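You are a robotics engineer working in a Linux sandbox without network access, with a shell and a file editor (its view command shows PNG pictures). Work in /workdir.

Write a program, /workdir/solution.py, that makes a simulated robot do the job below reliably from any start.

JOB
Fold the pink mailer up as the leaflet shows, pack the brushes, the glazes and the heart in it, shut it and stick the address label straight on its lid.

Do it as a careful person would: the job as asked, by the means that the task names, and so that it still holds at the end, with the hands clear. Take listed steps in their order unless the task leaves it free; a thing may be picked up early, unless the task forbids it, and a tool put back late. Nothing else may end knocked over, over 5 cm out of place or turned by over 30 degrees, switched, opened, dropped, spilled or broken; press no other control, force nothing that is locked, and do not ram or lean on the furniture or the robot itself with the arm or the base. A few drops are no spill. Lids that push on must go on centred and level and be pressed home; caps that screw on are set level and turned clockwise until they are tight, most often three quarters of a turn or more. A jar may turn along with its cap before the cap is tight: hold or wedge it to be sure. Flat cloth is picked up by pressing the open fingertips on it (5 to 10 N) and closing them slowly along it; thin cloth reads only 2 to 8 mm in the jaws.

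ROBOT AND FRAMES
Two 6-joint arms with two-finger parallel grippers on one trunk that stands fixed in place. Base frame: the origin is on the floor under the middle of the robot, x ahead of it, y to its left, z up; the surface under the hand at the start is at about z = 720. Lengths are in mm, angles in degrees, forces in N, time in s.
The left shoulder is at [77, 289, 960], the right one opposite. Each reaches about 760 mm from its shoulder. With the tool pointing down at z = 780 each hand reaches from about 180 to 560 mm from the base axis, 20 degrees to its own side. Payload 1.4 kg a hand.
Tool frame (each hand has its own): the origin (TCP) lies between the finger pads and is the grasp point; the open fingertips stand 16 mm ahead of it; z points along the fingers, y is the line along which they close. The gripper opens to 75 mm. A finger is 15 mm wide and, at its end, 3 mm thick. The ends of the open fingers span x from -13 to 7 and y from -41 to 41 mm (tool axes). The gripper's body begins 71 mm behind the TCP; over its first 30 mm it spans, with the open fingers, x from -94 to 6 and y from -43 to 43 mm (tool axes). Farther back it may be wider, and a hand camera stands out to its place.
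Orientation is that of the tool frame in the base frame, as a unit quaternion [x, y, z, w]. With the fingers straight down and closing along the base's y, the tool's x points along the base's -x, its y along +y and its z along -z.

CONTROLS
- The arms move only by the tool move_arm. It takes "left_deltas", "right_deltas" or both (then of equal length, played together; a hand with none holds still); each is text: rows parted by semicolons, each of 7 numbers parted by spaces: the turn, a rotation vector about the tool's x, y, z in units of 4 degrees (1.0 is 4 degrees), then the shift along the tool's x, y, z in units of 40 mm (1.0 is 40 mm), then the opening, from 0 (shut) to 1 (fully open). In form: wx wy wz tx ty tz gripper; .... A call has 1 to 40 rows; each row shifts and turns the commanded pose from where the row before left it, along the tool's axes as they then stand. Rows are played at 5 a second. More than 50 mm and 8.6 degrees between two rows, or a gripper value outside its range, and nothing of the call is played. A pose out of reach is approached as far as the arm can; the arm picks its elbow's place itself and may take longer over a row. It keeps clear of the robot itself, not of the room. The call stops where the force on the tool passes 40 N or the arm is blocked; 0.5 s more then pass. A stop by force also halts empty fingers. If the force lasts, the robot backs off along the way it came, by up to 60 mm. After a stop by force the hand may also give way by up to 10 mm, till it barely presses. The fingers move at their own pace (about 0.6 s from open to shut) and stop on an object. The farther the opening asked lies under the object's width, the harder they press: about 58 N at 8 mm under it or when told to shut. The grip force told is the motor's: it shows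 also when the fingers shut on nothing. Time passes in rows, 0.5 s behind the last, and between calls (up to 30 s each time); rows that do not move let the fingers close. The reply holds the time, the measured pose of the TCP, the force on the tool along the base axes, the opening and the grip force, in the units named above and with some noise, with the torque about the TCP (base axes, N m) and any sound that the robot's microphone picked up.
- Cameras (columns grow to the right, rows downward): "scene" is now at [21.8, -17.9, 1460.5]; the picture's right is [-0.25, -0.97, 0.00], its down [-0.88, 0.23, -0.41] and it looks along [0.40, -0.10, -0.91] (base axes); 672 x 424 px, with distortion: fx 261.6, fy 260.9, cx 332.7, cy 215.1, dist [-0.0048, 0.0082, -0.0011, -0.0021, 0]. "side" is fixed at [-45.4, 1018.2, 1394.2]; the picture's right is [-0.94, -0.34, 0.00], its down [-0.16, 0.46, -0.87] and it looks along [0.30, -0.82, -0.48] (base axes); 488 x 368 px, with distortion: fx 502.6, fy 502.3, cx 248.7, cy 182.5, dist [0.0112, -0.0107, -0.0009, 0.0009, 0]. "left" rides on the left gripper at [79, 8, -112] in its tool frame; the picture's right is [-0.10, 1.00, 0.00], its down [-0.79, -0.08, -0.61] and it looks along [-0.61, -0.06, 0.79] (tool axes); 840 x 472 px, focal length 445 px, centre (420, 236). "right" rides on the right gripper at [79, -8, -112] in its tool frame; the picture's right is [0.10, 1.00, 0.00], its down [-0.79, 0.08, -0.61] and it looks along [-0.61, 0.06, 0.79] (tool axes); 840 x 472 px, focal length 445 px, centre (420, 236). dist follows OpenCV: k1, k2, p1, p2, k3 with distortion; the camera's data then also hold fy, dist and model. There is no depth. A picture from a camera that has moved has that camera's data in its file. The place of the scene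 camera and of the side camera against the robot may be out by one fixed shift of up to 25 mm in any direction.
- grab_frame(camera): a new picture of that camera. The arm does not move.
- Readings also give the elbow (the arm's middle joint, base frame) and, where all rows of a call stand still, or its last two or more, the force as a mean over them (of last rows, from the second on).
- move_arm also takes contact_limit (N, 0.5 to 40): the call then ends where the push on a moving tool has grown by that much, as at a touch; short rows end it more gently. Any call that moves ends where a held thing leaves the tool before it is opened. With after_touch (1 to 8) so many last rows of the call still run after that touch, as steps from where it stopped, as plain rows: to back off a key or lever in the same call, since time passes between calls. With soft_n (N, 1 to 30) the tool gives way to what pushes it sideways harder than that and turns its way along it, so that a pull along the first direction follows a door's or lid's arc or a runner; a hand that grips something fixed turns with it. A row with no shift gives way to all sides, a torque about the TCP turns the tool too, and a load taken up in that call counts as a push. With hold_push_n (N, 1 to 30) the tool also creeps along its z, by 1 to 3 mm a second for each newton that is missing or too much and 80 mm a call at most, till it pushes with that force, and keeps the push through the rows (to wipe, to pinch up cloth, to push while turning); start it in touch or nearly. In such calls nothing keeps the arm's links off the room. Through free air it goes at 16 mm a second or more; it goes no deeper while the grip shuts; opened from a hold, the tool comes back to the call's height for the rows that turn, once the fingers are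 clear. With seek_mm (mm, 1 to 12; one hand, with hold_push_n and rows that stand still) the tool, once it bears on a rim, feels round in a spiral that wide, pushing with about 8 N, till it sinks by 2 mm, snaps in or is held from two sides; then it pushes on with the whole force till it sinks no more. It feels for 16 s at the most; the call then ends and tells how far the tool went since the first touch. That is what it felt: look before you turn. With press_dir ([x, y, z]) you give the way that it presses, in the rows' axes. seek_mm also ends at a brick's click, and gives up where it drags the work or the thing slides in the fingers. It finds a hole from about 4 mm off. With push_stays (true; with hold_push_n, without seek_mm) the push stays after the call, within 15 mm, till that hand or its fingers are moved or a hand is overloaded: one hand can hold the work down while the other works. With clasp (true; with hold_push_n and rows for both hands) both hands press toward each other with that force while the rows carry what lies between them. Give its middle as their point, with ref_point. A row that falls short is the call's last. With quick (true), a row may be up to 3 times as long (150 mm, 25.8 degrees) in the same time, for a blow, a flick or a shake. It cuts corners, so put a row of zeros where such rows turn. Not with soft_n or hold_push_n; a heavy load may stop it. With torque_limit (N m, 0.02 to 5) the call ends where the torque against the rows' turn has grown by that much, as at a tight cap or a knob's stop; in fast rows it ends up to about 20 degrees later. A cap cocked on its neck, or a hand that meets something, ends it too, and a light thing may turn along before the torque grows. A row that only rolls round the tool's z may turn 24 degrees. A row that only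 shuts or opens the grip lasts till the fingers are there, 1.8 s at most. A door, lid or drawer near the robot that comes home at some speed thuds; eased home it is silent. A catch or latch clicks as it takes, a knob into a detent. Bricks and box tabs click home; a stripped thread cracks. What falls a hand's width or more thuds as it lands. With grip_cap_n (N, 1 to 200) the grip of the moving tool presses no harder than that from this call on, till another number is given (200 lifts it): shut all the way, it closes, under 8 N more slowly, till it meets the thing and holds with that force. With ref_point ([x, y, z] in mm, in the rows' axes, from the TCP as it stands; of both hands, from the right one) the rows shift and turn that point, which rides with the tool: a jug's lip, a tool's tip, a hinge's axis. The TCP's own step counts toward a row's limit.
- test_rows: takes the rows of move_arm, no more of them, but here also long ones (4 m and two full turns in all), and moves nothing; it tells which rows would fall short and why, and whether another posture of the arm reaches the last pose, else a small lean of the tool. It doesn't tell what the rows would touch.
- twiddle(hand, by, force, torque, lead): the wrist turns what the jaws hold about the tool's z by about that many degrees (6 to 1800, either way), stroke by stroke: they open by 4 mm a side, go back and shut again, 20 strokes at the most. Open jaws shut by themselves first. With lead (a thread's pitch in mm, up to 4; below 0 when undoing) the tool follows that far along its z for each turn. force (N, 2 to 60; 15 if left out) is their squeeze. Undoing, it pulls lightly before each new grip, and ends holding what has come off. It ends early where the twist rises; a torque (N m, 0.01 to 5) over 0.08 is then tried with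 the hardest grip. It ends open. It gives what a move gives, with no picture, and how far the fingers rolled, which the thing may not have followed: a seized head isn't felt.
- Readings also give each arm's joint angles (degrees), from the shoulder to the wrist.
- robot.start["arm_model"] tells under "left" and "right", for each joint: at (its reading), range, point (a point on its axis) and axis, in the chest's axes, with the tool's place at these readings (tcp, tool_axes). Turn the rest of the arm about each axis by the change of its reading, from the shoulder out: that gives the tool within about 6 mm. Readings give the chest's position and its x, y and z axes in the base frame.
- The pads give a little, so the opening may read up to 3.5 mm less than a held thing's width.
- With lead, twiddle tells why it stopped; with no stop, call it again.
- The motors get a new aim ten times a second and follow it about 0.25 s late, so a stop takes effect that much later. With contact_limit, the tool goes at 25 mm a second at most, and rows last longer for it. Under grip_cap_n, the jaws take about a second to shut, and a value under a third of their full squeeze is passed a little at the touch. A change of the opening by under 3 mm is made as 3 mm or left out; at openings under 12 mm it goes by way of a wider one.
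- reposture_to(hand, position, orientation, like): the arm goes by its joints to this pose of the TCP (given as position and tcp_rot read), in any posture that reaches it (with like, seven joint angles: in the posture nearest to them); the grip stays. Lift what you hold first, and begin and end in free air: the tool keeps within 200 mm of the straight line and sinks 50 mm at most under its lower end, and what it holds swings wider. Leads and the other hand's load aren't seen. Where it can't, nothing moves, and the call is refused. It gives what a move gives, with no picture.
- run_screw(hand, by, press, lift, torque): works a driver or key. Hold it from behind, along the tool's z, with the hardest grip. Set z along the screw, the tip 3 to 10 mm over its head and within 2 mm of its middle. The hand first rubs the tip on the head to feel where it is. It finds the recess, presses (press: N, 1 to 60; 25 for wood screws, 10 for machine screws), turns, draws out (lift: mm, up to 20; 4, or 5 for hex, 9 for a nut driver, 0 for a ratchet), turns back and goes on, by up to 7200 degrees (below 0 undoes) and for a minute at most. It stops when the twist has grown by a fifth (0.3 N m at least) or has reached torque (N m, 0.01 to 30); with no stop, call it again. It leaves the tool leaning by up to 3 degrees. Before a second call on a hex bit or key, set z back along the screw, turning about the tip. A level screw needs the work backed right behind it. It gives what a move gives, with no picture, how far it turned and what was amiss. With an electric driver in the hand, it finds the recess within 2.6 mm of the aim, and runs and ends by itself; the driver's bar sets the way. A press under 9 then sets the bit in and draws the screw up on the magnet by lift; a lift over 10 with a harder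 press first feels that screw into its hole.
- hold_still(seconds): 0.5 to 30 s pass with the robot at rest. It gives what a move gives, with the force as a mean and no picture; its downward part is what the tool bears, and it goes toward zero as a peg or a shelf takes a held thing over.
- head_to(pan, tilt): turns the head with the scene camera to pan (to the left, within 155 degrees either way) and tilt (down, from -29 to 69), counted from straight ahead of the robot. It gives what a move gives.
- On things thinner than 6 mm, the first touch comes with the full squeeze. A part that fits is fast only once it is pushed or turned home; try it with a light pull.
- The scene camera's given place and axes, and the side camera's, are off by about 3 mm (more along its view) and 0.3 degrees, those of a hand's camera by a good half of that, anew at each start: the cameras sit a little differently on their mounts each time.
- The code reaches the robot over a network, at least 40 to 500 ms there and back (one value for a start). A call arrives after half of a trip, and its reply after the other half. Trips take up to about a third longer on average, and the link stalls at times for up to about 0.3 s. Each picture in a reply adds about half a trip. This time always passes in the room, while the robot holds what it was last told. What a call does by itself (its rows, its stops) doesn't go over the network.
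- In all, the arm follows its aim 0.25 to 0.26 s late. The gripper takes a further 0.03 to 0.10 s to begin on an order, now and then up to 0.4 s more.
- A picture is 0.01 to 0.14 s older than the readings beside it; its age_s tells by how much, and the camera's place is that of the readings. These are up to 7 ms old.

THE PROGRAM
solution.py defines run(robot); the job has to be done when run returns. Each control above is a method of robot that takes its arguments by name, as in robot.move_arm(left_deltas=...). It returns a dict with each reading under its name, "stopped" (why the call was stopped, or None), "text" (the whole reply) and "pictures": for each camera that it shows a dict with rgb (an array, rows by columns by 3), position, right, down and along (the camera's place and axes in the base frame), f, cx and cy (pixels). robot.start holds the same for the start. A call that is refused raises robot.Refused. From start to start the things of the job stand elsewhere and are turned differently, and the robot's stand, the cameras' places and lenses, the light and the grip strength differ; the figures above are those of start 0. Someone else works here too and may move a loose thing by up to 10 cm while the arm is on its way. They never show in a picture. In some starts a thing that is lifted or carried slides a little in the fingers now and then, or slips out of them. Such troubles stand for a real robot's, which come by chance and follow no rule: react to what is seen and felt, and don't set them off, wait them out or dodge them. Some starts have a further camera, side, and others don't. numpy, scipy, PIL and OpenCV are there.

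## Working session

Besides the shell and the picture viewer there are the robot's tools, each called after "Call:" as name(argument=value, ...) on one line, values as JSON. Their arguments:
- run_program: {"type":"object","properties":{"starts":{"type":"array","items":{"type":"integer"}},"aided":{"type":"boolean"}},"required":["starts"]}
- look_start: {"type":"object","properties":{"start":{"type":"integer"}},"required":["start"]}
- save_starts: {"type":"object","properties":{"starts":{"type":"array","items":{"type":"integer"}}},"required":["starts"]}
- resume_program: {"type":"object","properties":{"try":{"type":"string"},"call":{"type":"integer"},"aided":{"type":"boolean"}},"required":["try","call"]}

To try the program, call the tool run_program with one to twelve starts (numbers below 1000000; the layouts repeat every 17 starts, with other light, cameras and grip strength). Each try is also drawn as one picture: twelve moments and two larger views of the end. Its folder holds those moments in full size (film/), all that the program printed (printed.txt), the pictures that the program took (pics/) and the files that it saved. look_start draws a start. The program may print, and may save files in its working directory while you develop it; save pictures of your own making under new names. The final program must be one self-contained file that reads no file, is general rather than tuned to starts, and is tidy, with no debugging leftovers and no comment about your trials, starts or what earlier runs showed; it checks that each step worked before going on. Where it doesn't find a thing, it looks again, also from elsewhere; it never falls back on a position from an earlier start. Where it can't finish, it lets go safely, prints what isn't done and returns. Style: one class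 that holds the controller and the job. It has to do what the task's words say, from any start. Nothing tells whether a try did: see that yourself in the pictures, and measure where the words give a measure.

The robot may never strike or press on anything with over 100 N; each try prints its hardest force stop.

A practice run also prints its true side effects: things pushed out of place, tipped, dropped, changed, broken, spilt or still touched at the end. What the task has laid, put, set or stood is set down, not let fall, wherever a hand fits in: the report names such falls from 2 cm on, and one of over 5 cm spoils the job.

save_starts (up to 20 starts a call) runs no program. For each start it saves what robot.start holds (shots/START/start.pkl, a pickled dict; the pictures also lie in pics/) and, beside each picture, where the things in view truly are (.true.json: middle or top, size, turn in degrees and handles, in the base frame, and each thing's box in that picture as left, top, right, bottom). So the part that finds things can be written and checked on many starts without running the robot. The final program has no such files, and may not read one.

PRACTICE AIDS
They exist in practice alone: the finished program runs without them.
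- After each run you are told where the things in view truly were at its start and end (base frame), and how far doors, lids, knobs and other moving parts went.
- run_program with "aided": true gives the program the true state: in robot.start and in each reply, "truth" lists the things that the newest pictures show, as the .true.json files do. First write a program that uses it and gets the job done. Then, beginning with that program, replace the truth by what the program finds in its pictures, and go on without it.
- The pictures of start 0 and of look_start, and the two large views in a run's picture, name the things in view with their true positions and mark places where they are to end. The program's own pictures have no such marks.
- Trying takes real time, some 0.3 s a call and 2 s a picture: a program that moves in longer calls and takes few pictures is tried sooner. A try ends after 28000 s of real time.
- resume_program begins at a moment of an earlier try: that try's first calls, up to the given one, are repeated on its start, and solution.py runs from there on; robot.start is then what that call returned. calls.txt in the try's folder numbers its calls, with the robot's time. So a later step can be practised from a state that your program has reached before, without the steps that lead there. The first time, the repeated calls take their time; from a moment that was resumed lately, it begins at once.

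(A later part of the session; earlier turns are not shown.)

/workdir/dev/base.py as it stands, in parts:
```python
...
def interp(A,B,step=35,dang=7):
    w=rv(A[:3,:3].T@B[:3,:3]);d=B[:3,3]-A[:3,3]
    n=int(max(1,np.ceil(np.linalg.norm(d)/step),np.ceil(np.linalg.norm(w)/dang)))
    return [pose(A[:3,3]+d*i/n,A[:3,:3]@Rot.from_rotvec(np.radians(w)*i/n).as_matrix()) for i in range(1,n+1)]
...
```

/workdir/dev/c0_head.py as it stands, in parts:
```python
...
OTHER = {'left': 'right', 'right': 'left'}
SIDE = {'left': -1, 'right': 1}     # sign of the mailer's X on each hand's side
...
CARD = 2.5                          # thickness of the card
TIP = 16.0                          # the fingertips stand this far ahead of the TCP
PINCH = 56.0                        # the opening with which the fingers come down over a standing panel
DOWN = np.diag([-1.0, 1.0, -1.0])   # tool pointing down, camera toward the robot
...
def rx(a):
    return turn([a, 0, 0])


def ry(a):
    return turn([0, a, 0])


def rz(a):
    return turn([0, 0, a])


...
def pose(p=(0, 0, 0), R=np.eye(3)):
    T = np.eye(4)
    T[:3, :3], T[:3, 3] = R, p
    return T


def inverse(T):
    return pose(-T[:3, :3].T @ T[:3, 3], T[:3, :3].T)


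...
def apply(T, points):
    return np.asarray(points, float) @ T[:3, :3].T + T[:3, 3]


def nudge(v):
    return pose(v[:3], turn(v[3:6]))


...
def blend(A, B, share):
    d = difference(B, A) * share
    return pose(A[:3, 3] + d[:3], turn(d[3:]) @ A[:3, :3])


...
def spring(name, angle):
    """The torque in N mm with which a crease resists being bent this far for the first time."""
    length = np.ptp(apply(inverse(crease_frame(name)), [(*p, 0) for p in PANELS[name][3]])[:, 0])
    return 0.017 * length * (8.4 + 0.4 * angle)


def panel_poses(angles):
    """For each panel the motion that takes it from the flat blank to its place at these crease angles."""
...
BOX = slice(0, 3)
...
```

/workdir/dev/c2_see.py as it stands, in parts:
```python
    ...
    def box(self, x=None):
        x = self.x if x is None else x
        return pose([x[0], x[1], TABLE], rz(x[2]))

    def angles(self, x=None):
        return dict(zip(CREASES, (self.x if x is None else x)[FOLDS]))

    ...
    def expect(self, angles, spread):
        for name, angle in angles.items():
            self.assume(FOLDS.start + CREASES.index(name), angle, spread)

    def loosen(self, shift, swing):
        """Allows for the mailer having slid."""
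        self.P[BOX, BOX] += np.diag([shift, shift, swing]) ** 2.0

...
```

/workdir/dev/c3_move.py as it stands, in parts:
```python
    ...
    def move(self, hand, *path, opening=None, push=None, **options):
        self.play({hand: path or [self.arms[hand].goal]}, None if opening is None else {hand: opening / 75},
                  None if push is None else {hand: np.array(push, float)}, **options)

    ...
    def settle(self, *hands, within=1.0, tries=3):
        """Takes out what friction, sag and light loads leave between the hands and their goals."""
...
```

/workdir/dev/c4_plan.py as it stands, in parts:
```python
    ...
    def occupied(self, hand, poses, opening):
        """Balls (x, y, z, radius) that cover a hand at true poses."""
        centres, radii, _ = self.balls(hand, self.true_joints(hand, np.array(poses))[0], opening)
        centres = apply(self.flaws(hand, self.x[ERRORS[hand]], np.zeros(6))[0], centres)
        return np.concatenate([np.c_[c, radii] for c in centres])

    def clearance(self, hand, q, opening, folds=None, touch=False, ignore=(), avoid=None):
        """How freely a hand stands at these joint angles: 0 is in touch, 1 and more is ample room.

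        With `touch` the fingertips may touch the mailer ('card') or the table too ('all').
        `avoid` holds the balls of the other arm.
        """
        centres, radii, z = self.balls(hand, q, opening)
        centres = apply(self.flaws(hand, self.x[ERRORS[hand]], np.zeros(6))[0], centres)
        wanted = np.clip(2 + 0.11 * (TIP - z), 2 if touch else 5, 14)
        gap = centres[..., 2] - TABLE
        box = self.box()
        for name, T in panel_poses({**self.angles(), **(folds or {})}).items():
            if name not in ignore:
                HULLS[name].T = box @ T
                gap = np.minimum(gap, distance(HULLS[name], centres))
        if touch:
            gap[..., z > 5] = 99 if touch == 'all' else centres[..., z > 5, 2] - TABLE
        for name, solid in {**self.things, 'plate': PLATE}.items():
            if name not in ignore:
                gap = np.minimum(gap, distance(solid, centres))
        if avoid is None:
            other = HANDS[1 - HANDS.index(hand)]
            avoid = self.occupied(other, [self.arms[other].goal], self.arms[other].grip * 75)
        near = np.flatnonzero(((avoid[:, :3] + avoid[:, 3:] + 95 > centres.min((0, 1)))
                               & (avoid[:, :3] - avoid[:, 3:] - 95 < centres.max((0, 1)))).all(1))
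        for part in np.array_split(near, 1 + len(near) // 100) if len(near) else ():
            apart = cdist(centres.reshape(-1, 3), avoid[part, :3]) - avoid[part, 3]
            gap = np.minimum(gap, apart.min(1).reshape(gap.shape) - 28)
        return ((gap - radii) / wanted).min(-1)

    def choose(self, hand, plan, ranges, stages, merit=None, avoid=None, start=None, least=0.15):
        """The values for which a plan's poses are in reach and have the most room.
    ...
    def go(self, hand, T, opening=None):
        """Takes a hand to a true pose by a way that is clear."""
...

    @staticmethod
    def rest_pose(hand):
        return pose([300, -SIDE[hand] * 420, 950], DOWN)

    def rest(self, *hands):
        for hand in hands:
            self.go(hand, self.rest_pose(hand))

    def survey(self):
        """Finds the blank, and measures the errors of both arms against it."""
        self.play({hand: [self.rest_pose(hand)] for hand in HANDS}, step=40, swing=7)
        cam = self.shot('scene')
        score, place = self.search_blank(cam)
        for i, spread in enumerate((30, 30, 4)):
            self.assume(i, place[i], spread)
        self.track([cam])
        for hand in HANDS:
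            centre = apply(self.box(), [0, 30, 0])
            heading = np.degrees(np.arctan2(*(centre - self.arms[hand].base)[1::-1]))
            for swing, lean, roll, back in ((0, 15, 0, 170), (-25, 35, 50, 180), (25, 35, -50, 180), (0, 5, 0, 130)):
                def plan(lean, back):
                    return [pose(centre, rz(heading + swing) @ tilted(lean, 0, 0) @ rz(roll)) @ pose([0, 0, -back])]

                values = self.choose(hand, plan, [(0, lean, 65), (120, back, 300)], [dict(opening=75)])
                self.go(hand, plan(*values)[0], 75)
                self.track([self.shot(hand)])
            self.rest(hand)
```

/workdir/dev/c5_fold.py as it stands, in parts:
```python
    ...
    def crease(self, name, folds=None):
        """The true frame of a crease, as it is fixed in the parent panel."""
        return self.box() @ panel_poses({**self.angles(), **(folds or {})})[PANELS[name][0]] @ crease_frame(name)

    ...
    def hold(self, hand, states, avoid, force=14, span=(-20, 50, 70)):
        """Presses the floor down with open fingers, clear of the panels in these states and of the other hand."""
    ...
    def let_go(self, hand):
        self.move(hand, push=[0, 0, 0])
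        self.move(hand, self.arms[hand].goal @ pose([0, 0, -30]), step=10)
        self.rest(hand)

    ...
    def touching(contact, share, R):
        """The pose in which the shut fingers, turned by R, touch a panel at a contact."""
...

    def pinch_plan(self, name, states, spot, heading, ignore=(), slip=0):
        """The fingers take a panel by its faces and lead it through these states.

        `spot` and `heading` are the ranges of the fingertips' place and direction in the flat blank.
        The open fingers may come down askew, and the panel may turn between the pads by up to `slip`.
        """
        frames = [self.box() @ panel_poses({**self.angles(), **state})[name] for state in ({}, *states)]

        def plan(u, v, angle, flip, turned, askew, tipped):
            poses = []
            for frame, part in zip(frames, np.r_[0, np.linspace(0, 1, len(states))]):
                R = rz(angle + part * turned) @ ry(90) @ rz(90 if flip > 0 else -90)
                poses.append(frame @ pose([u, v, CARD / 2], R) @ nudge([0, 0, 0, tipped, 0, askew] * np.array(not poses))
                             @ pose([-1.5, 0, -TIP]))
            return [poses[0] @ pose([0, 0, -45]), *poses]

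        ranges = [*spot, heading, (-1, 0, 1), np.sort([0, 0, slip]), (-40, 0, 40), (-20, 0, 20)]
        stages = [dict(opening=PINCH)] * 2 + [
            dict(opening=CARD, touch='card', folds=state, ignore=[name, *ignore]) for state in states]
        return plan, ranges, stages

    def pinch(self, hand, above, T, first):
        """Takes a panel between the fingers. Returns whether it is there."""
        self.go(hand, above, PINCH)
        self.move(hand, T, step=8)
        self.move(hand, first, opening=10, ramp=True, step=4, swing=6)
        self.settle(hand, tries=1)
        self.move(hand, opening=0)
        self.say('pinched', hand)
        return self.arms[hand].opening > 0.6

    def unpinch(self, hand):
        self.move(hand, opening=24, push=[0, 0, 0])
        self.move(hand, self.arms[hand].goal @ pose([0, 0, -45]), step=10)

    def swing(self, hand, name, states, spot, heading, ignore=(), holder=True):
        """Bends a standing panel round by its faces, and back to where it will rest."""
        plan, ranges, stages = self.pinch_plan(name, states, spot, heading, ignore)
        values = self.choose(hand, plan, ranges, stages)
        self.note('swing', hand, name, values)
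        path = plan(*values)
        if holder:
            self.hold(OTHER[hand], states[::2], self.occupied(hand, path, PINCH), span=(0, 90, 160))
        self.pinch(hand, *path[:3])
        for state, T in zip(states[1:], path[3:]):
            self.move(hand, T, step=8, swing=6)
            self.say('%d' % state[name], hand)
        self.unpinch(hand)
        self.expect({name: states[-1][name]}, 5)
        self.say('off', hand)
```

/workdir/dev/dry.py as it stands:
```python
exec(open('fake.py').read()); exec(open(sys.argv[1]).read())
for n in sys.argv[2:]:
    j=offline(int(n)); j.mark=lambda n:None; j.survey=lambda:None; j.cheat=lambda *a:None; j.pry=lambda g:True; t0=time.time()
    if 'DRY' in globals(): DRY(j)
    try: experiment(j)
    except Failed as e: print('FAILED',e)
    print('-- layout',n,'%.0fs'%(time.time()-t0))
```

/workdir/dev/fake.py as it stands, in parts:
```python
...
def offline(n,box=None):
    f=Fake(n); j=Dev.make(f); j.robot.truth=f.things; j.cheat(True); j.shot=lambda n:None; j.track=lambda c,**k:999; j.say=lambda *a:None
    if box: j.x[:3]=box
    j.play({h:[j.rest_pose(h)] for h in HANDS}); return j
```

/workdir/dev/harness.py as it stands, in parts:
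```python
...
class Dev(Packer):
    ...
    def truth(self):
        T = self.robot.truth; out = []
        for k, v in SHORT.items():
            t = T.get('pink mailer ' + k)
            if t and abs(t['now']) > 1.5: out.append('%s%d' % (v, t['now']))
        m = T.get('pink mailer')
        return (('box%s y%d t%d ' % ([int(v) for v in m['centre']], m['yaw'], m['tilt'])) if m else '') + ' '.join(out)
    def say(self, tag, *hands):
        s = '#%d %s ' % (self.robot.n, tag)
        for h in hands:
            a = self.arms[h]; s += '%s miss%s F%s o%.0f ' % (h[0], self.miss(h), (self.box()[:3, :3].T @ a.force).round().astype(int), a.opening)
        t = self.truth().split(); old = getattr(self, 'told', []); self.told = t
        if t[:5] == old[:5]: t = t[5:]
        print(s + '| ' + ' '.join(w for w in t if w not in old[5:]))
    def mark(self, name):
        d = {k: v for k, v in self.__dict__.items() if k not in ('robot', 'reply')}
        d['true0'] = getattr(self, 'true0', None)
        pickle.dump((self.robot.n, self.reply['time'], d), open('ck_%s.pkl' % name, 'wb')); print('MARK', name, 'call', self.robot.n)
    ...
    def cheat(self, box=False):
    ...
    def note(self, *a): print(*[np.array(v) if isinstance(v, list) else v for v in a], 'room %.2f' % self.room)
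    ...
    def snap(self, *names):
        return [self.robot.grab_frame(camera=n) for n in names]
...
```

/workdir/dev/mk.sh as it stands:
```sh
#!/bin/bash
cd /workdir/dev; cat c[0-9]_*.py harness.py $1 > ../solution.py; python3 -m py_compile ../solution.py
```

```bash
cd /workdir/dev; python3 - <<'EOF'
s=open('c5_fold.py').read()
s=s.replace("@ pose([-1.5, 0, -TIP]))\n            return [poses[0] @ pose([0, 0, -45]), *poses]","@ pose([2, 0, 10 - TIP]))\n            return [poses[0] @ pose([0, 0, -45]), *poses]")
s=s.replace("`spot` and `heading` are the ranges of the fingertips' place","`spot` and `heading` are the ranges of the pads' place")
s=s.replace("np.sort([0, 0, slip]), (-40","slip, (-40").replace("ignore=(), slip=0):","ignore=(), slip=(0, 0, 0)):").replace("may turn between the pads by up to `slip`","may turn between the pads within `slip`")
s=s.replace("def pinch(self, hand, above, T, first):","def pinch(self, hand, above, T, first, force=200):").replace("""        self.move(hand, opening=0)
        self.say('pinched'""","""        self.move(hand, opening=0, grip_cap_n=force)
        self.say('pinched'""")
s+='''
    def raise_back(self, hand):
        """Raises the back wall by one of its ears, and then holds the mailer down by that ear."""
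        name, s = hand + ' back ear', SIDE[hand]
        states = [{'back': angle, name: 92} for angle in (0, 22, 45, 68, 90)]
        spot, inward = [np.sort([133 * s, 136 * s, 139 * s]), (90, 95, 100)], 90 + 90 * s
        plan, ranges, stages = self.pinch_plan(name, states, spot, (inward - 40, inward, inward + 40),
                                               slip=np.sort([0, 45 * s, 70 * s]))
        values = self.choose(hand, plan, ranges, stages)
        self.note('raise', hand, values)
        path = plan(*values)
        self.hold(OTHER[hand], states[::2], self.occupied(hand, path, PINCH), 20)
        self.pinch(hand, *path[:3], force=14)
        for state, T in zip(states[1:], path[3:]):
            way = self.box()[:3, :3] @ rx(state['back'])[:, 2]
            self.move(hand, T, push=way * spring('back', state['back']) / 55, step=6)
            self.say('%d' % state['back'], hand)
        self.move(hand, grip_cap_n=200)
        self.move(hand, push=[0, 0, -16])
        self.expect(states[-1], 2)
        self.say('down', hand)
        self.let_go(OTHER[hand])

    def roll_plan(self, hand):
        """One finger curls a side wall over its ears; the other one then backs the outer wall."""
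        outer, top, inner = (f'{hand} {part}' for part in ('outer', 'top', 'inner'))
        frame, s, begun = self.crease(outer), SIDE[hand], self.angles()[inner]
        curl = [(0, 0, begun, 45), (20, 8, 22, 45), (42, 16, 26, 45), (65, 20, 28, 44), (88, 22, 30, 42),
                (90, 40, 45, 36), (90, 58, 62, 32), (90, 74, 76, 32), (90, 90, 90, 32)]
        states = [{outer: a, top: b, inner: c} for a, b, c, _ in curl]
        contacts = [self.contact(inner, state, [(229.3 * s, 50 * s), (229.3 * s, -50 * s)]) for state in states]
        spots = [apply(inverse(frame), c.ends.mean(0) - (61 - row[3]) * c.out) for c, row in zip(contacts, curl)]

        def layout(along, flip, lean, last_lean, roll, most):
            for k, (_, y, z) in enumerate(spots):
                tilt = [roll, (2 * roll + most) / 3, (roll + 2 * most) / 3, most, most][k] if k < 5 else min(
                    most, np.degrees(np.arctan2(max(z - 35, 0), CARD / 2 - y)))
                gap = (0, 0, 40, 70)[k] if k < 4 else min(75, (CARD / 2 - y) / np.cos(np.radians(tilt)))
                R = rx(-tilt) @ ry(np.interp(k, (0, 5), (lean, last_lean))) @ DOWN @ rz(180 * (flip > 0))
                tip = pose([along, y, z], R) @ pose([-1.5, 0, -TIP])
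                if k < 3:
                    tip = inverse(frame) @ self.touching(contacts[k], 0.5 + along / 100, frame[:3, :3] @ R)[0]
                yield frame @ pose(rx(-tilt)[:, 1] * gap / 2) @ tip, gap

        def plan(*values):
            poses = [T for T, _ in layout(*values)]
            near = pose(8 * contacts[0].out) @ poses[0]
            return [near @ pose([0, 0, -35]), near, *poses, poses[-1] @ pose([0, 0, -55])]

        own = [outer, top, inner, hand + ' front ear', hand + ' back ear']
        stages = [dict(opening=gap, touch='card', folds=state, ignore=own) for state, gap in zip(
            [states[0]] * 2 + states + states[-1:], (0, 0, 0, 0, 40, 70, 66, 52, 38, 25, 10, 30))]
        ranges = [(-25, 0, 25), (-1, 0, 1), (-40, 0, 40), (-45, 0, 45), (15, 45, 52), (50, 58, 62)]
        values = self.choose(hand, plan, ranges, stages)
        self.note('roll', hand, values)
        return plan(*values), [gap for _, gap in layout(*values)], contacts

    def roll(self, hand):
        path, gaps, contacts = self.roll_plan(hand)
        self.go(hand, path[0], 0)
        self.move(hand, path[1], step=6)
        self.settle(hand, tries=1)
        self.say('near', hand)
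        for k, (T, gap, contact) in enumerate(zip(path[2:], gaps, contacts)):
            push = contact.way * (0.5, 1, 1, 1, 1.5, 2, 2, 1, 0)[k] - contact.out * (2.5, 2, 1, 0, 0, 0, 0, 0, 0)[k]
            self.move(hand, T, opening=max(gap, 12 * (k > 3)), ramp=True, push=push, step=7)
            self.say('roll %d' % k, hand)
            if k in (3, 5, 7): self.snap('scene', OTHER[hand])
        self.move(hand, opening=0, grip_cap_n=25)
        self.say('squeezed', hand)
        self.snap('scene', hand)
        self.move(hand, opening=30, grip_cap_n=200)
        self.say('opened', hand)
        self.move(hand, path[-1], step=10)
'''
open('c5_fold.py','w').write(s)
EOF
cat > e16.py <<'EOF'
CK='/workdir/runs/026_start8/ck_inner15.pkl'
def experiment(j):
    j.WHY=0.6
    j.raise_back('left'); j.snap('scene'); j.cheat(True); print(j.truth()); j.mark('back90')
    j.roll('right'); j.rest('right'); j.snap('scene'); print(j.truth()); j.mark('rolled1')
def DRY(j): j.expect({'left back ear':99,'right back ear':99,'front':78,'left front ear':80,'right front ear':80,'left inner':16,'right inner':15},1)
EOF
timeout 500 python3 dry.py e16.py 8; ./mk.sh e16.py
```

```text
raise left [-136.4   99.2    4.3   -0.2  -50.8   -2.8    3.8] room 0.82
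  why right [70.  -2.1 42.  39.8] room 0.17 0: c0.5 right front ear; 1: c0.2 front; 2: c0.2 front; 3: c0.2 front
hold right [70.  -2.1 42.  39.8] room 0.17
box[375, -1, 721] y-76 t0 
  why right [10.   0.1 40.  18.5 15.  58.4] room -0.17 1: c-0.1 label feeder; 2: c-0.2 label feeder; 6: c0.7 right wing; 7: c-0.0 right wing; 8: c-0.0 table?; 9: c-0.0 table?; 10: c-0.0 table?
FAILED no room right
-- layout 8 11s
```

```bash
cd /workdir/dev; cat lay.py | head -30; python3 lay.py; ls -t /tmp/*.png | head -2
```

```text
import pickle,json,glob,sys
src=''.join(open(f).read() for f in sorted(glob.glob('c[0-9]_*.py'))); exec(src)
from PIL import Image
tiles=[]
for s in range(17):
    st=pickle.load(open(f'../shots/{s}/start.pkl','rb'))
    j=Packer(SimpleNamespace(start=st))
    cam=j.develop('scene',st['pictures']['scene'])
    T={}
    for f in glob.glob(f'../shots/{s}/pics/*.true.json'):
        for t in json.load(open(f))['things']: T[t['name']]=t
    sc=3.4
    v=j.top_view(cam,cam.raw,pose([450,0,TABLE],rz(-90)),(680,450),sc)[::-1].copy()
    def px(p): return (int((680-p[1])/sc),int((900-p[0])/sc))
    m=T['pink mailer']; B=pose([*m['centre'][:2],TABLE],rz(m['yaw']))
    for P in PANELS.values(): cv2.polylines(v,[np.array([px(p) for p in apply(B,[(*q,0) for q in P[3]])])],True,(255,0,0),1)
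    for n in ('goods board','label feeder'):
        if n in T:
            t=T[n]; a,b=t['size'][0]/2,t['size'][1]/2
            cv2.polylines(v,[np.array([px(p) for p in apply(pose(t['centre'],rz(t['yaw'])),[(a,b,0),(-a,b,0),(-a,-b,0),(a,-b,0)])])],True,(255,255,0),1)
    cv2.line(v,px((150,680)),px((150,-680)),(0,255,0),1)
    for y in (300,-300): cv2.circle(v,px((60,y)),int(500/sc),(0,255,255),1)
    cv2.circle(v,px((330,0)),3,(0,0,255),-1)
    cv2.putText(v,str(s),(5,20),0,0.7,(255,255,255),2)
    tiles.append(v)
tiles+= [0*tiles[0]]*3
Image.fromarray(np.vstack([np.hstack(tiles[i:i+4]) for i in range(0,20,4)])).save('/tmp/m.png')
/tmp/m.png
/tmp/a.png
```

View /tmp/m.png

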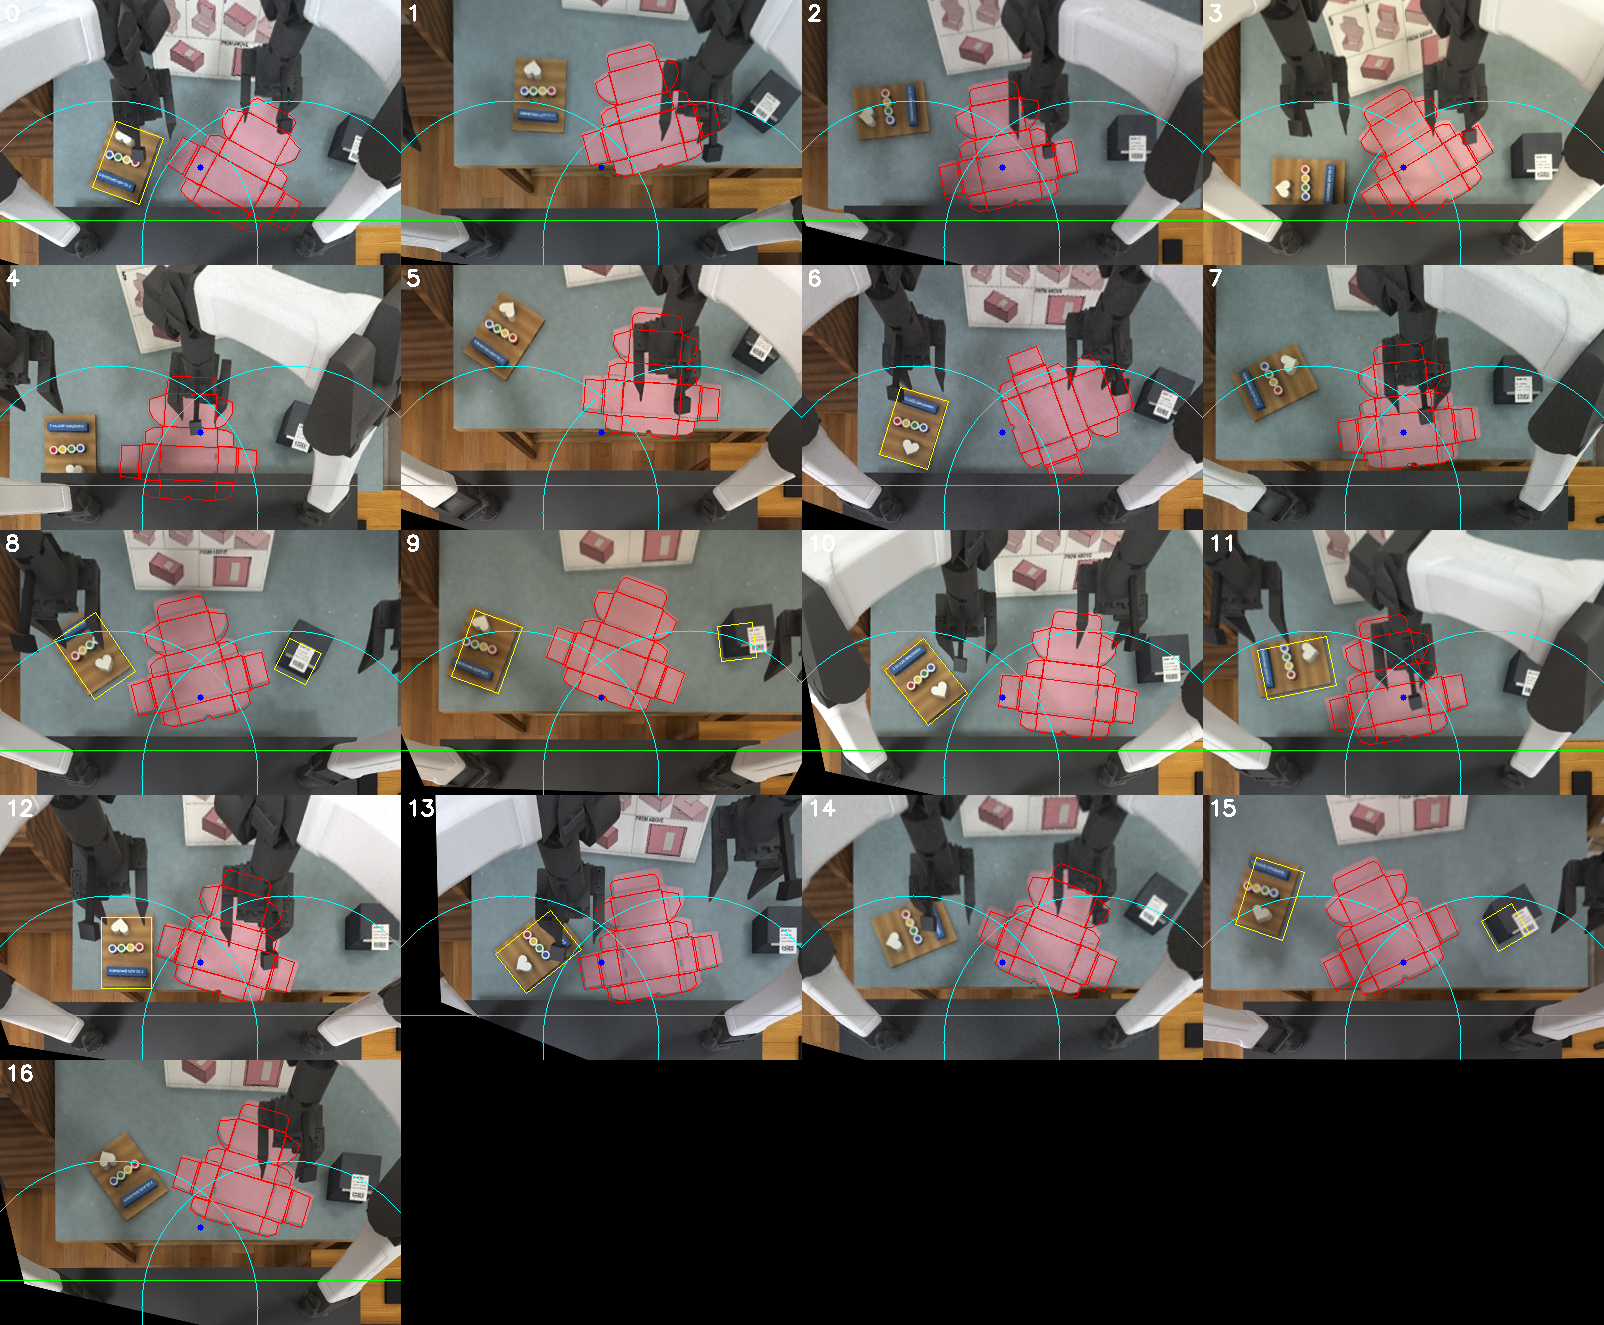

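```bash
cd /workdir/dev; python3 - <<'EOF'
s=open('c5_fold.py').read()
s=s.replace("""        frames = [self.box() @ panel_poses({**self.angles(), **state})[name] for state in ({}, *states)]
""","""        frames = [state.get('box', self.box()) @ panel_poses({**self.angles(), **state})[name] for state in ({}, *states)]
""")
a=s.index("    def raise_back("); b=s.index("    def roll_plan(")
s=s[:a]+'''    @staticmethod
    def ear_handle(name):
        """Where, and from which direction, a back ear can be pinched."""
        s = SIDE[name.split()[0]]
        return [np.sort([133 * s, 136 * s, 139 * s]), (88, 94, 100)], np.array([-40, 0, 40]) + 90 + 90 * s

    def drag(self, hand, name, place):
        """Moves the mailer by a standing panel."""
        states = [{'box': blend(self.box(), self.box(place), share)} for share in (0, 0.5, 1)]
        plan, ranges, stages = self.pinch_plan(name, states, *self.ear_handle(name))
        values = self.choose(hand, plan, ranges, stages)
        self.note('drag', hand, values)
        path = plan(*values)
        self.pinch(hand, *path[:3])
        self.x[BOX] = place
        self.move(hand, *path[3:], step=10, swing=3)
        self.settle(hand)
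        self.say('dragged', hand)
        self.unpinch(hand)
        self.loosen(4, 2)

    def raise_back(self, hand):
        """Raises the back wall by one of its ears, and then holds the mailer down by that ear."""
        name = hand + ' back ear'
        states = [{'back': angle, name: 92} for angle in (0, 22, 45, 60, 75, 90)]
        plan, ranges, stages = self.pinch_plan(name, states, *self.ear_handle(name),
                                               slip=np.sort([0, 45, 45]) * SIDE[hand], shares=(0, 0, 0, 1 / 3, 2 / 3, 1))
        values = self.choose(hand, plan, ranges, stages)
        self.note('raise', hand, values)
        path = plan(*values)
        self.pinch(hand, *path[:3])
        for state, T, down in zip(states[1:], path[3:], (2, 3, 7, 8, 8)):
            if state['back'] == 60:
                self.move(hand, grip_cap_n=22)
            self.move(hand, T, push=[0, 0, -down], step=6)
            self.say('%d' % state['back'], hand)
        self.move(hand, grip_cap_n=200)
        self.move(hand, push=[0, 0, -16])
        self.expect(states[-1], 2)
        self.say('down', hand)

'''+s[b:]
s=s.replace("slip=(0, 0, 0)):","slip=(0, 0, 0), shares=None):").replace("np.r_[0, np.linspace(0, 1, len(states))]","np.r_[0, shares or np.zeros(len(states))]")
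s=s.replace("[*spot, heading, (-1, 0, 1), slip,","[*spot, heading, (-1, 0, 1), np.sort(slip),").replace("slip=np.sort([0, 45, 45]) * SIDE[hand]","slip=np.array([0, 45, 45]) * SIDE[hand]")
open('c5_fold.py','w').write(s)
s=open('c4_plan.py').read()
s=s.replace("        box = self.box()\n","        box = (folds or {}).get('box', self.box())\n")
open('c4_plan.py','w').write(s)
EOF
cat > e16.py <<'EOF'
CK='/workdir/runs/026_start8/ck_inner15.pkl'
def experiment(j):
    j.WHY=0.6; j.snap('scene'); j.cheat(True)
    j.drag('left','left back ear',np.array([355,20,-98.])); j.rest('left'); j.snap('scene'); j.cheat(True)
    j.raise_back('left'); j.snap('scene'); j.cheat(True); print(j.truth()); j.mark('back90')
    j.roll('right'); j.rest('right'); j.snap('scene'); print(j.truth()); j.mark('rolled1')
def DRY(j): j.expect({'left back ear':99,'right back ear':99,'front':78,'left front ear':80,'right front ear':80,'left inner':16,'right inner':15},1)
EOF
timeout 500 python3 dry.py e16.py 8; ./mk.sh e16.py
```

```text
drag left [-135.9   94.     5.1   -0.     0.    -1.6    0.3] room 3.17
raise left [-137.2   99.3   -3.7   -0.   -43.4  -15.1    2.3] room 0.85
box[375, -1, 721] y-76 t0 
  why right [21.7  0.6 -0.7 11.5 50.1 55.5] room -0.03 0: c0.0 plate; 1: c0.3 plate; 2: c0.4 plate; 3: c0.2 plate; 4: c0.0 plate; 5: c0.1 plate; 6: c0.0 right wing; 7: c-0.0 right wing; 8: c-0.0 table?; 9: c-0.0 table?; 10: c-0.0 table?; 11: c0.0 plate
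FAILED no room right
-- layout 8 10s
```

```bash
cd /workdir/dev; cat > t21.py <<'EOF'
exec(open('fake.py').read())
for box,lid in (((385,-15,-90),0),((385,-15,-100),0),((360,-15,-100),0),((360,-15,-100),-25)):
    j=offline(8,box); j.WHY=0.7
    j.expect({'left back ear':92,'right back ear':92,'front':78,'left front ear':80,'right front ear':80,'left inner':16,'right inner':15},1)
    print(box,lid)
    try:
        j.raise_back('right'); j.expect({'lid':lid,'back':86},1); j.roll_plan('left')
    except Failed as e: print(e)
EOF
python3 t21.py
```

```text
(385, -15, -90) 0
  why right [134.9  94.8 183.8   0.1  43.3  10.4   0.3] room 0.60 7: c0.6 table?
raise right [134.9  94.8 183.8   0.1  43.3  10.4   0.3] room 0.60
roll left [ -6.2  -0.1  -3.  -26.   32.5  60.4] room 1.05
(385, -15, -100) 0
raise right [137.3  99.  184.1   0.4  43.    4.6  -2. ] room 0.83
roll left [ -9.2  -0.    0.  -25.9  33.   58.7] room 1.08
(360, -15, -100) 0
  why right [136.   97.3 187.3   0.1  39.8   5.    1.2] room 0.67 7: c0.7 table?
raise right [136.   97.3 187.3   0.1  39.8   5.    1.2] room 0.67
roll left [-16.5  -0.4  -2.6 -20.2  31.7  61.1] room 1.05
(360, -15, -100) -25
  why right [136.   97.3 187.3   0.1  39.8   5.    1.2] room 0.67 7: c0.7 table?
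raise right [136.   97.3 187.3   0.1  39.8   5.    1.2] room 0.67
roll left [ -9.   -0.3   2.4 -10.5  33.5  59.2] room 1.05
```

```bash
cd /workdir/dev; sed -i "s/(0, 22, 45, 60, 75, 90)/(0, 22, 45, 60, 74, 86)/; s/push=\[0, 0, -16\])\n        self.expect(states/XX/" c5_fold.py; python3 - <<'EOF'
s=open('/workdir/dev/c5_fold.py').read()
s=s.replace("""        self.move(hand, push=[0, 0, -16])
        self.expect(states[-1], 2)""","""        self.move(hand, push=[0, 0, -12])
        self.expect(states[-1], 2)""")
open('/workdir/dev/c5_fold.py','w').write(s)
EOF
cat > e16.py <<'EOF'
CK='/workdir/runs/026_start8/ck_inner15.pkl'
def experiment(j):
    j.WHY=0.6; j.snap('scene'); j.cheat(True)
    j.drag('left','left back ear',np.array([378,-15,-98.])); j.rest('left'); j.snap('scene'); j.cheat(True); j.mark('placed')
    j.raise_back('right'); j.snap('scene'); j.cheat(True); print(j.truth()); j.mark('back90')
    j.roll('left'); j.rest('left'); j.snap('scene'); print(j.truth()); j.mark('rolled1')
def DRY(j): j.expect({'left back ear':99,'right back ear':99,'front':78,'left front ear':80,'right front ear':80,'left inner':16,'right inner':15},1)
EOF
timeout 500 python3 dry.py e16.py 8; ./mk.sh e16.py
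```

```text
drag left [-136.    94.    10.    -0.     0.     1.2   -0.5] room 3.02
raise right [137.   97.  188.6   0.   37.2   9.9  -9. ] room 1.05
box[375, -1, 721] y-76 t0 
roll left [-11.1  -0.1  -1.6 -24.9  32.6  57. ] room 1.17
box[375, -1, 721] y-76 t0 
-- layout 8 9s
```

Call:
resume_program(try="026_start8", call=200, aided=true)

```text
start 8: the program ran to its end; ended at 534 s after 51 calls; force stops 0; side effects: kit box right back ear is still touched; picture: runs/027_start8/film.png
truly, at the start (base frame, mm): pink mailer middle [375.0, -1.0, 721.0], turned -76.0 degrees; brushes middle [533.0, 399.0, 738.0], turned -58.0 degrees; pink mailer inside top [379.0, 0.0, 723.0], turned -76.0 degrees; glazes middle [471.0, 357.0, 739.0], turned -53.0 degrees; heart middle [419.0, 298.0, 738.0], turned -62.0 degrees; address label middle [413.0, -312.0, 795.0], turned -116.0 degrees; label feeder middle [453.0, -332.0, 757.0], turned -116.0 degrees; pink mailer left inner wall middle [326.0, 192.0, 721.0], turned to 0.0 degrees (shut 90.0, open 0.0); pink mailer left wall top middle [334.0, 159.0, 721.0], turned to -0.0 degrees (shut 90.0, open 0.0); pink mailer left outer wall middle [343.0, 125.0, 721.0], turned to -0.0 degrees (shut 90.0, open 0.0); pink mailer left back ear middle [432.0, 139.0, 721.0], turned to 0.0 degrees (shut 90.0, open 0.0); pink mailer left front ear middle [259.0, 94.0, 721.0], turned to -0.0 degrees (shut 90.0, open 0.0); goods board middle [471.0, 357.0, 725.0], turned -56.0 degrees; pink mailer right inner wall middle [425.0, -194.0, 721.0], turned to 0.0 degrees (shut 90.0, open 0.0); pink mailer right front ear middle [319.0, -140.0, 721.0], turned to -0.0 degrees (shut 90.0, open 0.0); pink mailer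 left lid wing middle [523.0, 151.0, 721.0], turned to 0.0 degrees (shut 90.0, open 0.0)
truly, at the end (base frame, mm): pink mailer middle [382.0, -12.0, 722.0], turned -101.0 degrees; brushes middle [533.0, 399.0, 738.0], turned -58.0 degrees; pink mailer inside top [386.0, -13.0, 723.0], turned -101.0 degrees; glazes middle [471.0, 357.0, 739.0], turned -53.0 degrees; heart middle [419.0, 298.0, 738.0], turned -62.0 degrees; address label middle [413.0, -312.0, 795.0], turned -116.0 degrees; pink mailer right back ear middle [418.0, -115.0, 761.0], turned to 90.9 degrees (shut 90.0, open 0.0); pink mailer right outer wall middle [357.0, -139.0, 722.0], turned to 0.7 degrees (shut 90.0, open 0.0); pink mailer right lid wing middle [489.0, -145.0, 819.0], turned to 0.8 degrees (shut 90.0, open 0.0); pink mailer right front ear middle [314.0, -99.0, 760.0], turned to 80.8 degrees (shut 90.0, open 0.0); pink mailer right wall top middle [350.0, -173.0, 722.0], turned to -0.6 degrees (shut 90.0, open 0.0); pink mailer back wall middle [458.0, -27.0, 747.0], turned to 54.2 degrees (shut 90.0, open 0.0); pink mailer right inner wall middle [344.0, -206.0, 730.0], turned to 15.2 degrees (shut 90.0, open 0.0); pink mailer lid middle [510.0, -37.0, 819.0], turned to -1.1 degrees (shut 90.0, open 0.0); pink mailer front wall middle [310.0, 2.0, 749.0], turned to 62.7 degrees (shut 90.0, open 0.0); pink mailer left back ear middle [454.0, 66.0, 761.0], turned to 99.5 degrees (shut 90.0, open 0.0)
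truly, parts that move: pink mailer left inner wall turns from 90 (shut) to 0 (open) degrees: 0 at the start, 0 to 62.1 on the way, 31.2 at the end; pink mailer left wall top turns from 90 (shut) to 0 (open) degrees: -0 at the start, -0.6 to 31.2 on the way, 16.3 at the end; pink mailer left outer wall turns from 90 (shut) to 0 (open) degrees: -0 at the start, -0 to 117.5 on the way, 103.5 at the end; pink mailer left back ear turns from 90 (shut) to 0 (open) degrees: 0 at the start, 0 to 159.6 on the way, 99.5 at the end; pink mailer left front ear turns from 90 (shut) to 0 (open) degrees: -0 at the start, -1 to 157.4 on the way, 114.3 at the end; pink mailer right inner wall turns from 90 (shut) to 0 (open) degrees: 0 at the start, 0 to 42.7 on the way, 15.2 at the end; pink mailer right front ear turns from 90 (shut) to 0 (open) degrees: -0 at the start, -1 to 157.3 on the way, 80.8 at the end; pink mailer left lid wing turns from 90 (shut) to 0 (open) degrees: 0 at the start, 0 to 0.7 on the way, 0.7 at the end
drag left [-136.1   93.8    9.1   -0.     0.    -1.3   -0.7] room 3.01
#206 pinched l miss[-0.5  0.5 -0.2] F[-1  0  0] o2 | box[379, -5, 722] y-74 t0
#208 dragged l miss[-0.2  0.2  0.2] F[-2 -2  0] o2 | box[379, -14, 722] y-98 t0 F78 lbe98
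MARK placed call 212
raise right [136.8  94.8 185.7   0.   38.4   0.7 -12.3] room 0.94
#217 pinched r miss[0.  2.7 2.3] F[0 1 0] o2 | box[379, -15, 722] y-98 t0 rbe91
#218 22 r miss[1.8 2.4 2.6] F[-1  3  4] o2 | box[377, -14, 721] y-98 t0 B21
#219 45 r miss[1.7 0.8 4.2] F[0 1 4] o2 | B44 rbe92
#221 60 r miss[ 1.1 10.2  6.7] F[0 1 9] o2 | box[377, -14, 722] y-98 t0 B48
#222 74 r miss[ 1.7 19.  12.2] F[0 3 9] o2 | box[377, -14, 724] y-98 t1 B51 rbe93
#223 86 r miss[ 2.5 25.4 18.6] F[ 3  2 13] o2 | box[377, -14, 724] y-98 t2 B53 rbe94 ro1
#225 down r miss[ 3.6 24.7 18.1] F[ 2  0 19] o2 | box[377, -14, 725] y-98 t2 ro2
box[377, -14, 725] y-98 t2 F78 B53 lfe80 lbe98 rfe80 rbe94 li16 ro2 ri15
MARK back90 call 226
roll left [ 2.1 -0.1 -3.1  2.4 33.  58. ] room 1.07
#229 near l miss[ 3.1  0.2 -3.2] F[-1  1  4] o0 | box[380, -12, 723] y-100 t1 rbe92
#230 roll 0 l miss[-2.9  0.3 -0.8] F[-8  2  7] o0 | 
#231 roll 1 l miss[  3.4   0.8 -10.3] F[-2  0 -1] o0 | box[381, -12, 722] y-101 t0 rbe91 lo9 lt9 li36
#232 roll 2 l miss[ 0.2 -0.4 -9.5] F[-1 -3  1] o39 | lo38 lt12 li39
#233 roll 3 l miss[ 3.  -3.  -7.8] F[-2  0  1] o70 | lfe85 lo75 lt7 li30
#236 roll 4 l miss[ 0.1 -4.2 -9. ] F[-3  1  1] o61 | box[382, -12, 722] y-101 t0 lfe124 lbe101 rbe90 lo97 lt12 li37
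#237 roll 5 l miss[ 3.6 -4.2  2.4] F[-3  0  4] o55 | lfe140 lbe111 lo102 lt17 li47
#240 roll 6 l miss[ 8.9 -3.7 17.9] F[-3 -2 10] o40 | lfe138 lbe113 lo104 lt12 li57
#241 roll 7 l miss[14.7 -3.  29.2] F[-2 -4 15] o26 | lfe134 lbe115 lt10 li62
#244 roll 8 l miss[22.7 -0.9 31.4] F[-1 -4 17] o12 | box[382, -12, 721] y-101 t0 lfe152 lbe137 lo110 lt19 li56
#245 squeezed l miss[21.  -0.2 30.8] F[ 1 -2 13] o0 | lfe154 lbe147 lo113 lt25 li31
#248 opened l miss[14.1  5.8 27.8] F[ 0 -1 13] o30 | lfe157 lbe159 lo117 lt31
box[382, -12, 722] y-101 t0 F62 B54 lfe114 lbe99 rfe80 rbe90 lo103 lt16 li31 ri15
MARK rolled1 call 251
```

```bash
cd /workdir/dev; python3 - <<'EOF'
s=open('c5_fold.py').read()
a=s.index("    def pinch_plan("); b=s.index("    def pinch(self")
s=s[:a]+'''    def pinch_path(self, hand, name, states, spot, heading, ignore=(), least=0.15):
        """The poses in which the fingers come down over a panel, take it by its faces and lead it through these states.

        `spot` and `heading` are the ranges of the pads' place and of the fingers' direction in the flat blank.
        """
        frames = [state.get('box', self.box()) @ panel_poses({**self.angles(), **state})[name] for state in ({}, *states)]

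        def plan(u, v, angle, flip, askew, tipped):
            pads = pose([u, v, CARD / 2], rz(angle) @ ry(90) @ rz(90 if flip > 0 else -90))
            tool = pose([2, 0, 10 - TIP])
            over = frames[0] @ pads @ nudge([0, 0, 0, tipped, 0, askew]) @ tool
            return [over @ pose([0, 0, -45]), over] + [frame @ pads @ tool for frame in frames[1:]]

        stages = [dict(opening=PINCH)] * 2 + [
            dict(opening=CARD, touch='card', folds=state, ignore=[name, *ignore]) for state in states]
        values = self.choose(hand, plan, [*spot, heading, (-1, 0, 1), (-40, 0, 40), (-20, 0, 20)], stages, least=least)
        self.note('pinch', hand, name, values)
        return plan(*values)

'''+s[b:]
s=s.replace("""        plan, ranges, stages = self.pinch_plan(name, states, spot, heading, ignore)
        values = self.choose(hand, plan, ranges, stages)
        self.note('swing', hand, name, values)
        path = plan(*values)
""","""        path = self.pinch_path(hand, name, states, spot, heading, ignore)
""")
s=s.replace("""        plan, ranges, stages = self.pinch_plan(name, states, *self.ear_handle(name))
        values = self.choose(hand, plan, ranges, stages)
        self.note('drag', hand, values)
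        path = plan(*values)
""","""        path = self.pinch_path(hand, name, states, *self.ear_handle(name))
""")
s=s.replace("first, force=200):","first):").replace("opening=0, grip_cap_n=force)","opening=0)")
s=s.replace("(88, 94, 100)], np.array([-40, 0, 40]) + 90 + 90 * s","(88, 96, 103)], np.sort([-30 * s, 15 * s, 70 * s]) + 90 + 90 * s")
a=s.index("    def raise_back("); b=s.index("    def roll_plan(")
s=s[:a]+'''    def raise_back(self, hand):
        """Raises the back wall by one of its ears, in several goes, and then holds the mailer down by that ear."""
        name = hand + ' back ear'
        for _ in range(5):
            now = self.angles()['back']
            for stroke in (66, 56, 46):
                goal = min(now + stroke, 87)
                angles = np.linspace(now, goal, 4)
                try:
                    path = self.pinch_path(hand, name, [{'back': a, name: 92} for a in angles], *self.ear_handle(name),
                                           least=0.15 if stroke == 46 else 0.7)
                    break
                except Failed:
                    if stroke == 46:
                        raise
            self.pinch(hand, *path[:3])
            self.move(hand, *path[3:], push=[0, 0, -3], step=6)
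            self.say('raised %d' % goal, hand)
            if goal == 87:
                break
            rest = 0.6 * (goal - 14)
            share = (rest - now) / (goal - now) * 3
            self.move(hand, *path[:2 + int(share):-1], blend(*path[2 + int(share):][:2], share % 1), step=6)
            self.unpinch(hand)
            self.expect({'back': rest}, 3)
            self.say('let go', hand)
        self.move(hand, push=[0, 0, -12])
        self.expect({'back': 87}, 2)
        self.say('down', hand)

'''+s[b:]
open('c5_fold.py','w').write(s)
EOF
cat > e17.py <<'EOF'
CK='/workdir/runs/027_start8/ck_placed.pkl'
def experiment(j):
    j.WHY=0.6; j.snap('scene'); j.cheat(True)
    j.raise_back('right'); j.snap('scene'); j.cheat(True); print(j.truth()); j.mark('back90')
    j.roll('left'); j.rest('left'); j.snap('scene'); print(j.truth()); j.mark('rolled1')
def DRY(j): j.expect({'left back ear':99,'right back ear':99,'front':78,'left front ear':80,'right front ear':80,'left inner':16,'right inner':15},1); j.x[:3]=379,-14,-98
EOF
timeout 500 python3 dry.py e17.py 8; ./mk.sh e17.py
```

```text
pinch right right back ear [137.4  96.9 191.5   0.1  11.  -12.3] room 1.03
pinch right right back ear [136.3  99.8 221.2   0.1   2.5  -5.6] room 1.05
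box[375, -1, 721] y-76 t0 
roll left [ -1.3  -0.4  -0.8 -29.7  33.3  60. ] room 1.04
box[375, -1, 721] y-76 t0 
-- layout 8 6s
```

Call:
resume_program(try="027_start8", call=212, aided=true)

```text
start 8: the program ran to its end; ended at 536 s after 33 calls; force stops 0; side effects: kit box right back ear is still touched; kit box left inner is still touched; picture: runs/028_start8/film.png
truly, at the start (base frame, mm): pink mailer middle [375.0, -1.0, 721.0], turned -76.0 degrees; brushes middle [533.0, 399.0, 738.0], turned -58.0 degrees; pink mailer inside top [379.0, 0.0, 723.0], turned -76.0 degrees; glazes middle [471.0, 357.0, 739.0], turned -53.0 degrees; heart middle [419.0, 298.0, 738.0], turned -62.0 degrees; address label middle [413.0, -312.0, 795.0], turned -116.0 degrees; label feeder middle [453.0, -332.0, 757.0], turned -116.0 degrees; pink mailer left inner wall middle [326.0, 192.0, 721.0], turned to 0.0 degrees (shut 90.0, open 0.0); pink mailer left wall top middle [334.0, 159.0, 721.0], turned to -0.0 degrees (shut 90.0, open 0.0); pink mailer left outer wall middle [343.0, 125.0, 721.0], turned to -0.0 degrees (shut 90.0, open 0.0); pink mailer left back ear middle [432.0, 139.0, 721.0], turned to 0.0 degrees (shut 90.0, open 0.0); pink mailer left front ear middle [259.0, 94.0, 721.0], turned to -0.0 degrees (shut 90.0, open 0.0); goods board middle [471.0, 357.0, 725.0], turned -56.0 degrees; pink mailer right inner wall middle [425.0, -194.0, 721.0], turned to 0.0 degrees (shut 90.0, open 0.0); pink mailer right front ear middle [319.0, -140.0, 721.0], turned to -0.0 degrees (shut 90.0, open 0.0); pink mailer left lid wing middle [523.0, 151.0, 721.0], turned to 0.0 degrees (shut 90.0, open 0.0)
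truly, at the end (base frame, mm): pink mailer middle [379.0, -17.0, 722.0], turned -98.0 degrees; brushes middle [533.0, 399.0, 738.0], turned -58.0 degrees; pink mailer inside top [383.0, -18.0, 724.0], turned -98.0 degrees; glazes middle [471.0, 357.0, 739.0], turned -53.0 degrees; heart middle [419.0, 298.0, 738.0], turned -62.0 degrees; address label middle [413.0, -312.0, 795.0], turned -116.0 degrees; pink mailer left wall top middle [391.0, 70.0, 788.0], turned to 20.6 degrees (shut 90.0, open 0.0); pink mailer left inner wall middle [386.0, 37.0, 790.0], turned to 61.9 degrees (shut 90.0, open 0.0); pink mailer right back ear middle [418.0, -117.0, 762.0], turned to 92.4 degrees (shut 90.0, open 0.0); pink mailer left outer wall middle [392.0, 76.0, 754.0], turned to 98.3 degrees (shut 90.0, open 0.0); pink mailer left front ear middle [344.0, 71.0, 758.0], turned to 118.8 degrees (shut 90.0, open 0.0); pink mailer right outer wall middle [361.0, -146.0, 722.0], turned to 0.3 degrees (shut 90.0, open 0.0); pink mailer right front ear middle [321.0, -109.0, 759.0], turned to 80.8 degrees (shut 90.0, open 0.0); pink mailer left back ear middle [445.0, 62.0, 762.0], turned to 106.0 degrees (shut 90.0, open 0.0); pink mailer right wall top middle [356.0, -180.0, 723.0], turned to -0.6 degrees (shut 90.0, open 0.0); pink mailer back wall middle [454.0, -28.0, 750.0], turned to 57.4 degrees (shut 90.0, open 0.0)
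truly, parts that move: pink mailer left inner wall turns from 90 (shut) to 0 (open) degrees: 0 at the start, 0 to 61.9 on the way, 61.9 at the end; pink mailer left wall top turns from 90 (shut) to 0 (open) degrees: -0 at the start, -0.7 to 29.1 on the way, 20.6 at the end; pink mailer left outer wall turns from 90 (shut) to 0 (open) degrees: -0 at the start, -0 to 98.8 on the way, 98.3 at the end; pink mailer left back ear turns from 90 (shut) to 0 (open) degrees: 0 at the start, 0 to 106.8 on the way, 106 at the end; pink mailer left front ear turns from 90 (shut) to 0 (open) degrees: -0 at the start, -0 to 128.2 on the way, 118.8 at the end; pink mailer right inner wall turns from 90 (shut) to 0 (open) degrees: 0 at the start, 0 to 15.2 on the way, 15.2 at the end; pink mailer right front ear turns from 90 (shut) to 0 (open) degrees: -0 at the start, -0 to 80.9 on the way, 80.8 at the end; pink mailer left lid wing turns from 90 (shut) to 0 (open) degrees: 0 at the start, 0 to 0.7 on the way, 0.7 at the end
pinch right right back ear [137.4  92.6 185.6   0.2   2.6 -13.1] room 0.86
#218 pinched r miss[ 0.8 -0.3 -1. ] F[ 1 -1  1] o2 | box[378, -15, 722] y-98 t0 rbe91
#219 raised 66 r miss[2.  0.4 0.6] F[ 0 -2  6] o2 | box[376, -14, 721] y-97 t0 B66 L-1 rbe92
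#222 let go r miss[ 0.9  1.2 -1.5] F[-1  2 -1] o24 | box[383, -14, 748] y-97 t26 B26
pinch right right back ear [136.9 100.  220.2   0.1  -4.8 -10.3] room 1.04
#227 pinched r miss[ 0.3  0.3 -1.4] F[-1 -1  1] o2 | box[386, -14, 748] y-99 t26 rbe91
#228 raised 87 r miss[ 1.2 -0.2  0.5] F[-1  0  4] o2 | box[379, -12, 722] y-99 t0 B56 rbe90
#229 down r miss[ 1.9 -1.7 -1. ] F[ 2 -1 14] o2 | 
box[379, -12, 722] y-99 t0 F78 B56 lfe80 lbe98 rfe80 rbe90 li16 ri15
MARK back90 call 230
roll left [  1.4  -0.3  -2.6 -12.   33.6  58. ] room 1.07
#233 near l miss[-4.   1.4  5.7] F[-5  0  7] o0 | 
#234 roll 0 l miss[ 0.6 -0.1 -1. ] F[-7  0  7] o0 | box[379, -13, 722] y-99 t0
#235 roll 1 l miss[  3.7  -3.7 -11.2] F[-2  3 -1] o0 | box[378, -14, 722] y-99 t0 rbe91 lo6 lt9 li37
#236 roll 2 l miss[  0.3  -3.4 -11.4] F[-3  3 -1] o40 | lo33 lt13 li43
#237 roll 3 l miss[ 2.7 -3.9 -6.7] F[0 0 1] o70 | lfe84 lo72 lt7 li32
#240 roll 4 l miss[ 0.6 -5.8 -8.5] F[-2  2  1] o64 | box[378, -14, 722] y-98 t0 B57 lfe116 lbe99 lo95 lt11 li37
#241 roll 5 l miss[ 2.7 -5.5 -1.8] F[-2  1  3] o58 | box[378, -14, 721] y-98 t0 lfe128 lbe106 lo97 lt29 li49
  !244 stopped in row 5 (left hand): the held thing left the tool; the commanded pose is now the measured one ['stopped in row 5 (left hand): the held thing left the tool; the commanded pose is now the measured one']
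FAILED an arm was stopped: stopped in row 5 (left hand): the held thing left the tool; the commanded pose is now the measured one [('experiment', 1224), ('roll', 1123), ('move', 619), ('play', 616), ('drive', 595), ('send', 1153), ('send', 602)] room 1.0667826948708348
box[380, -17, 722] y-98 t1 F78 B57 lfe119 lbe106 rfe80 rbe92 lo98 lt20 li61 ri15
```

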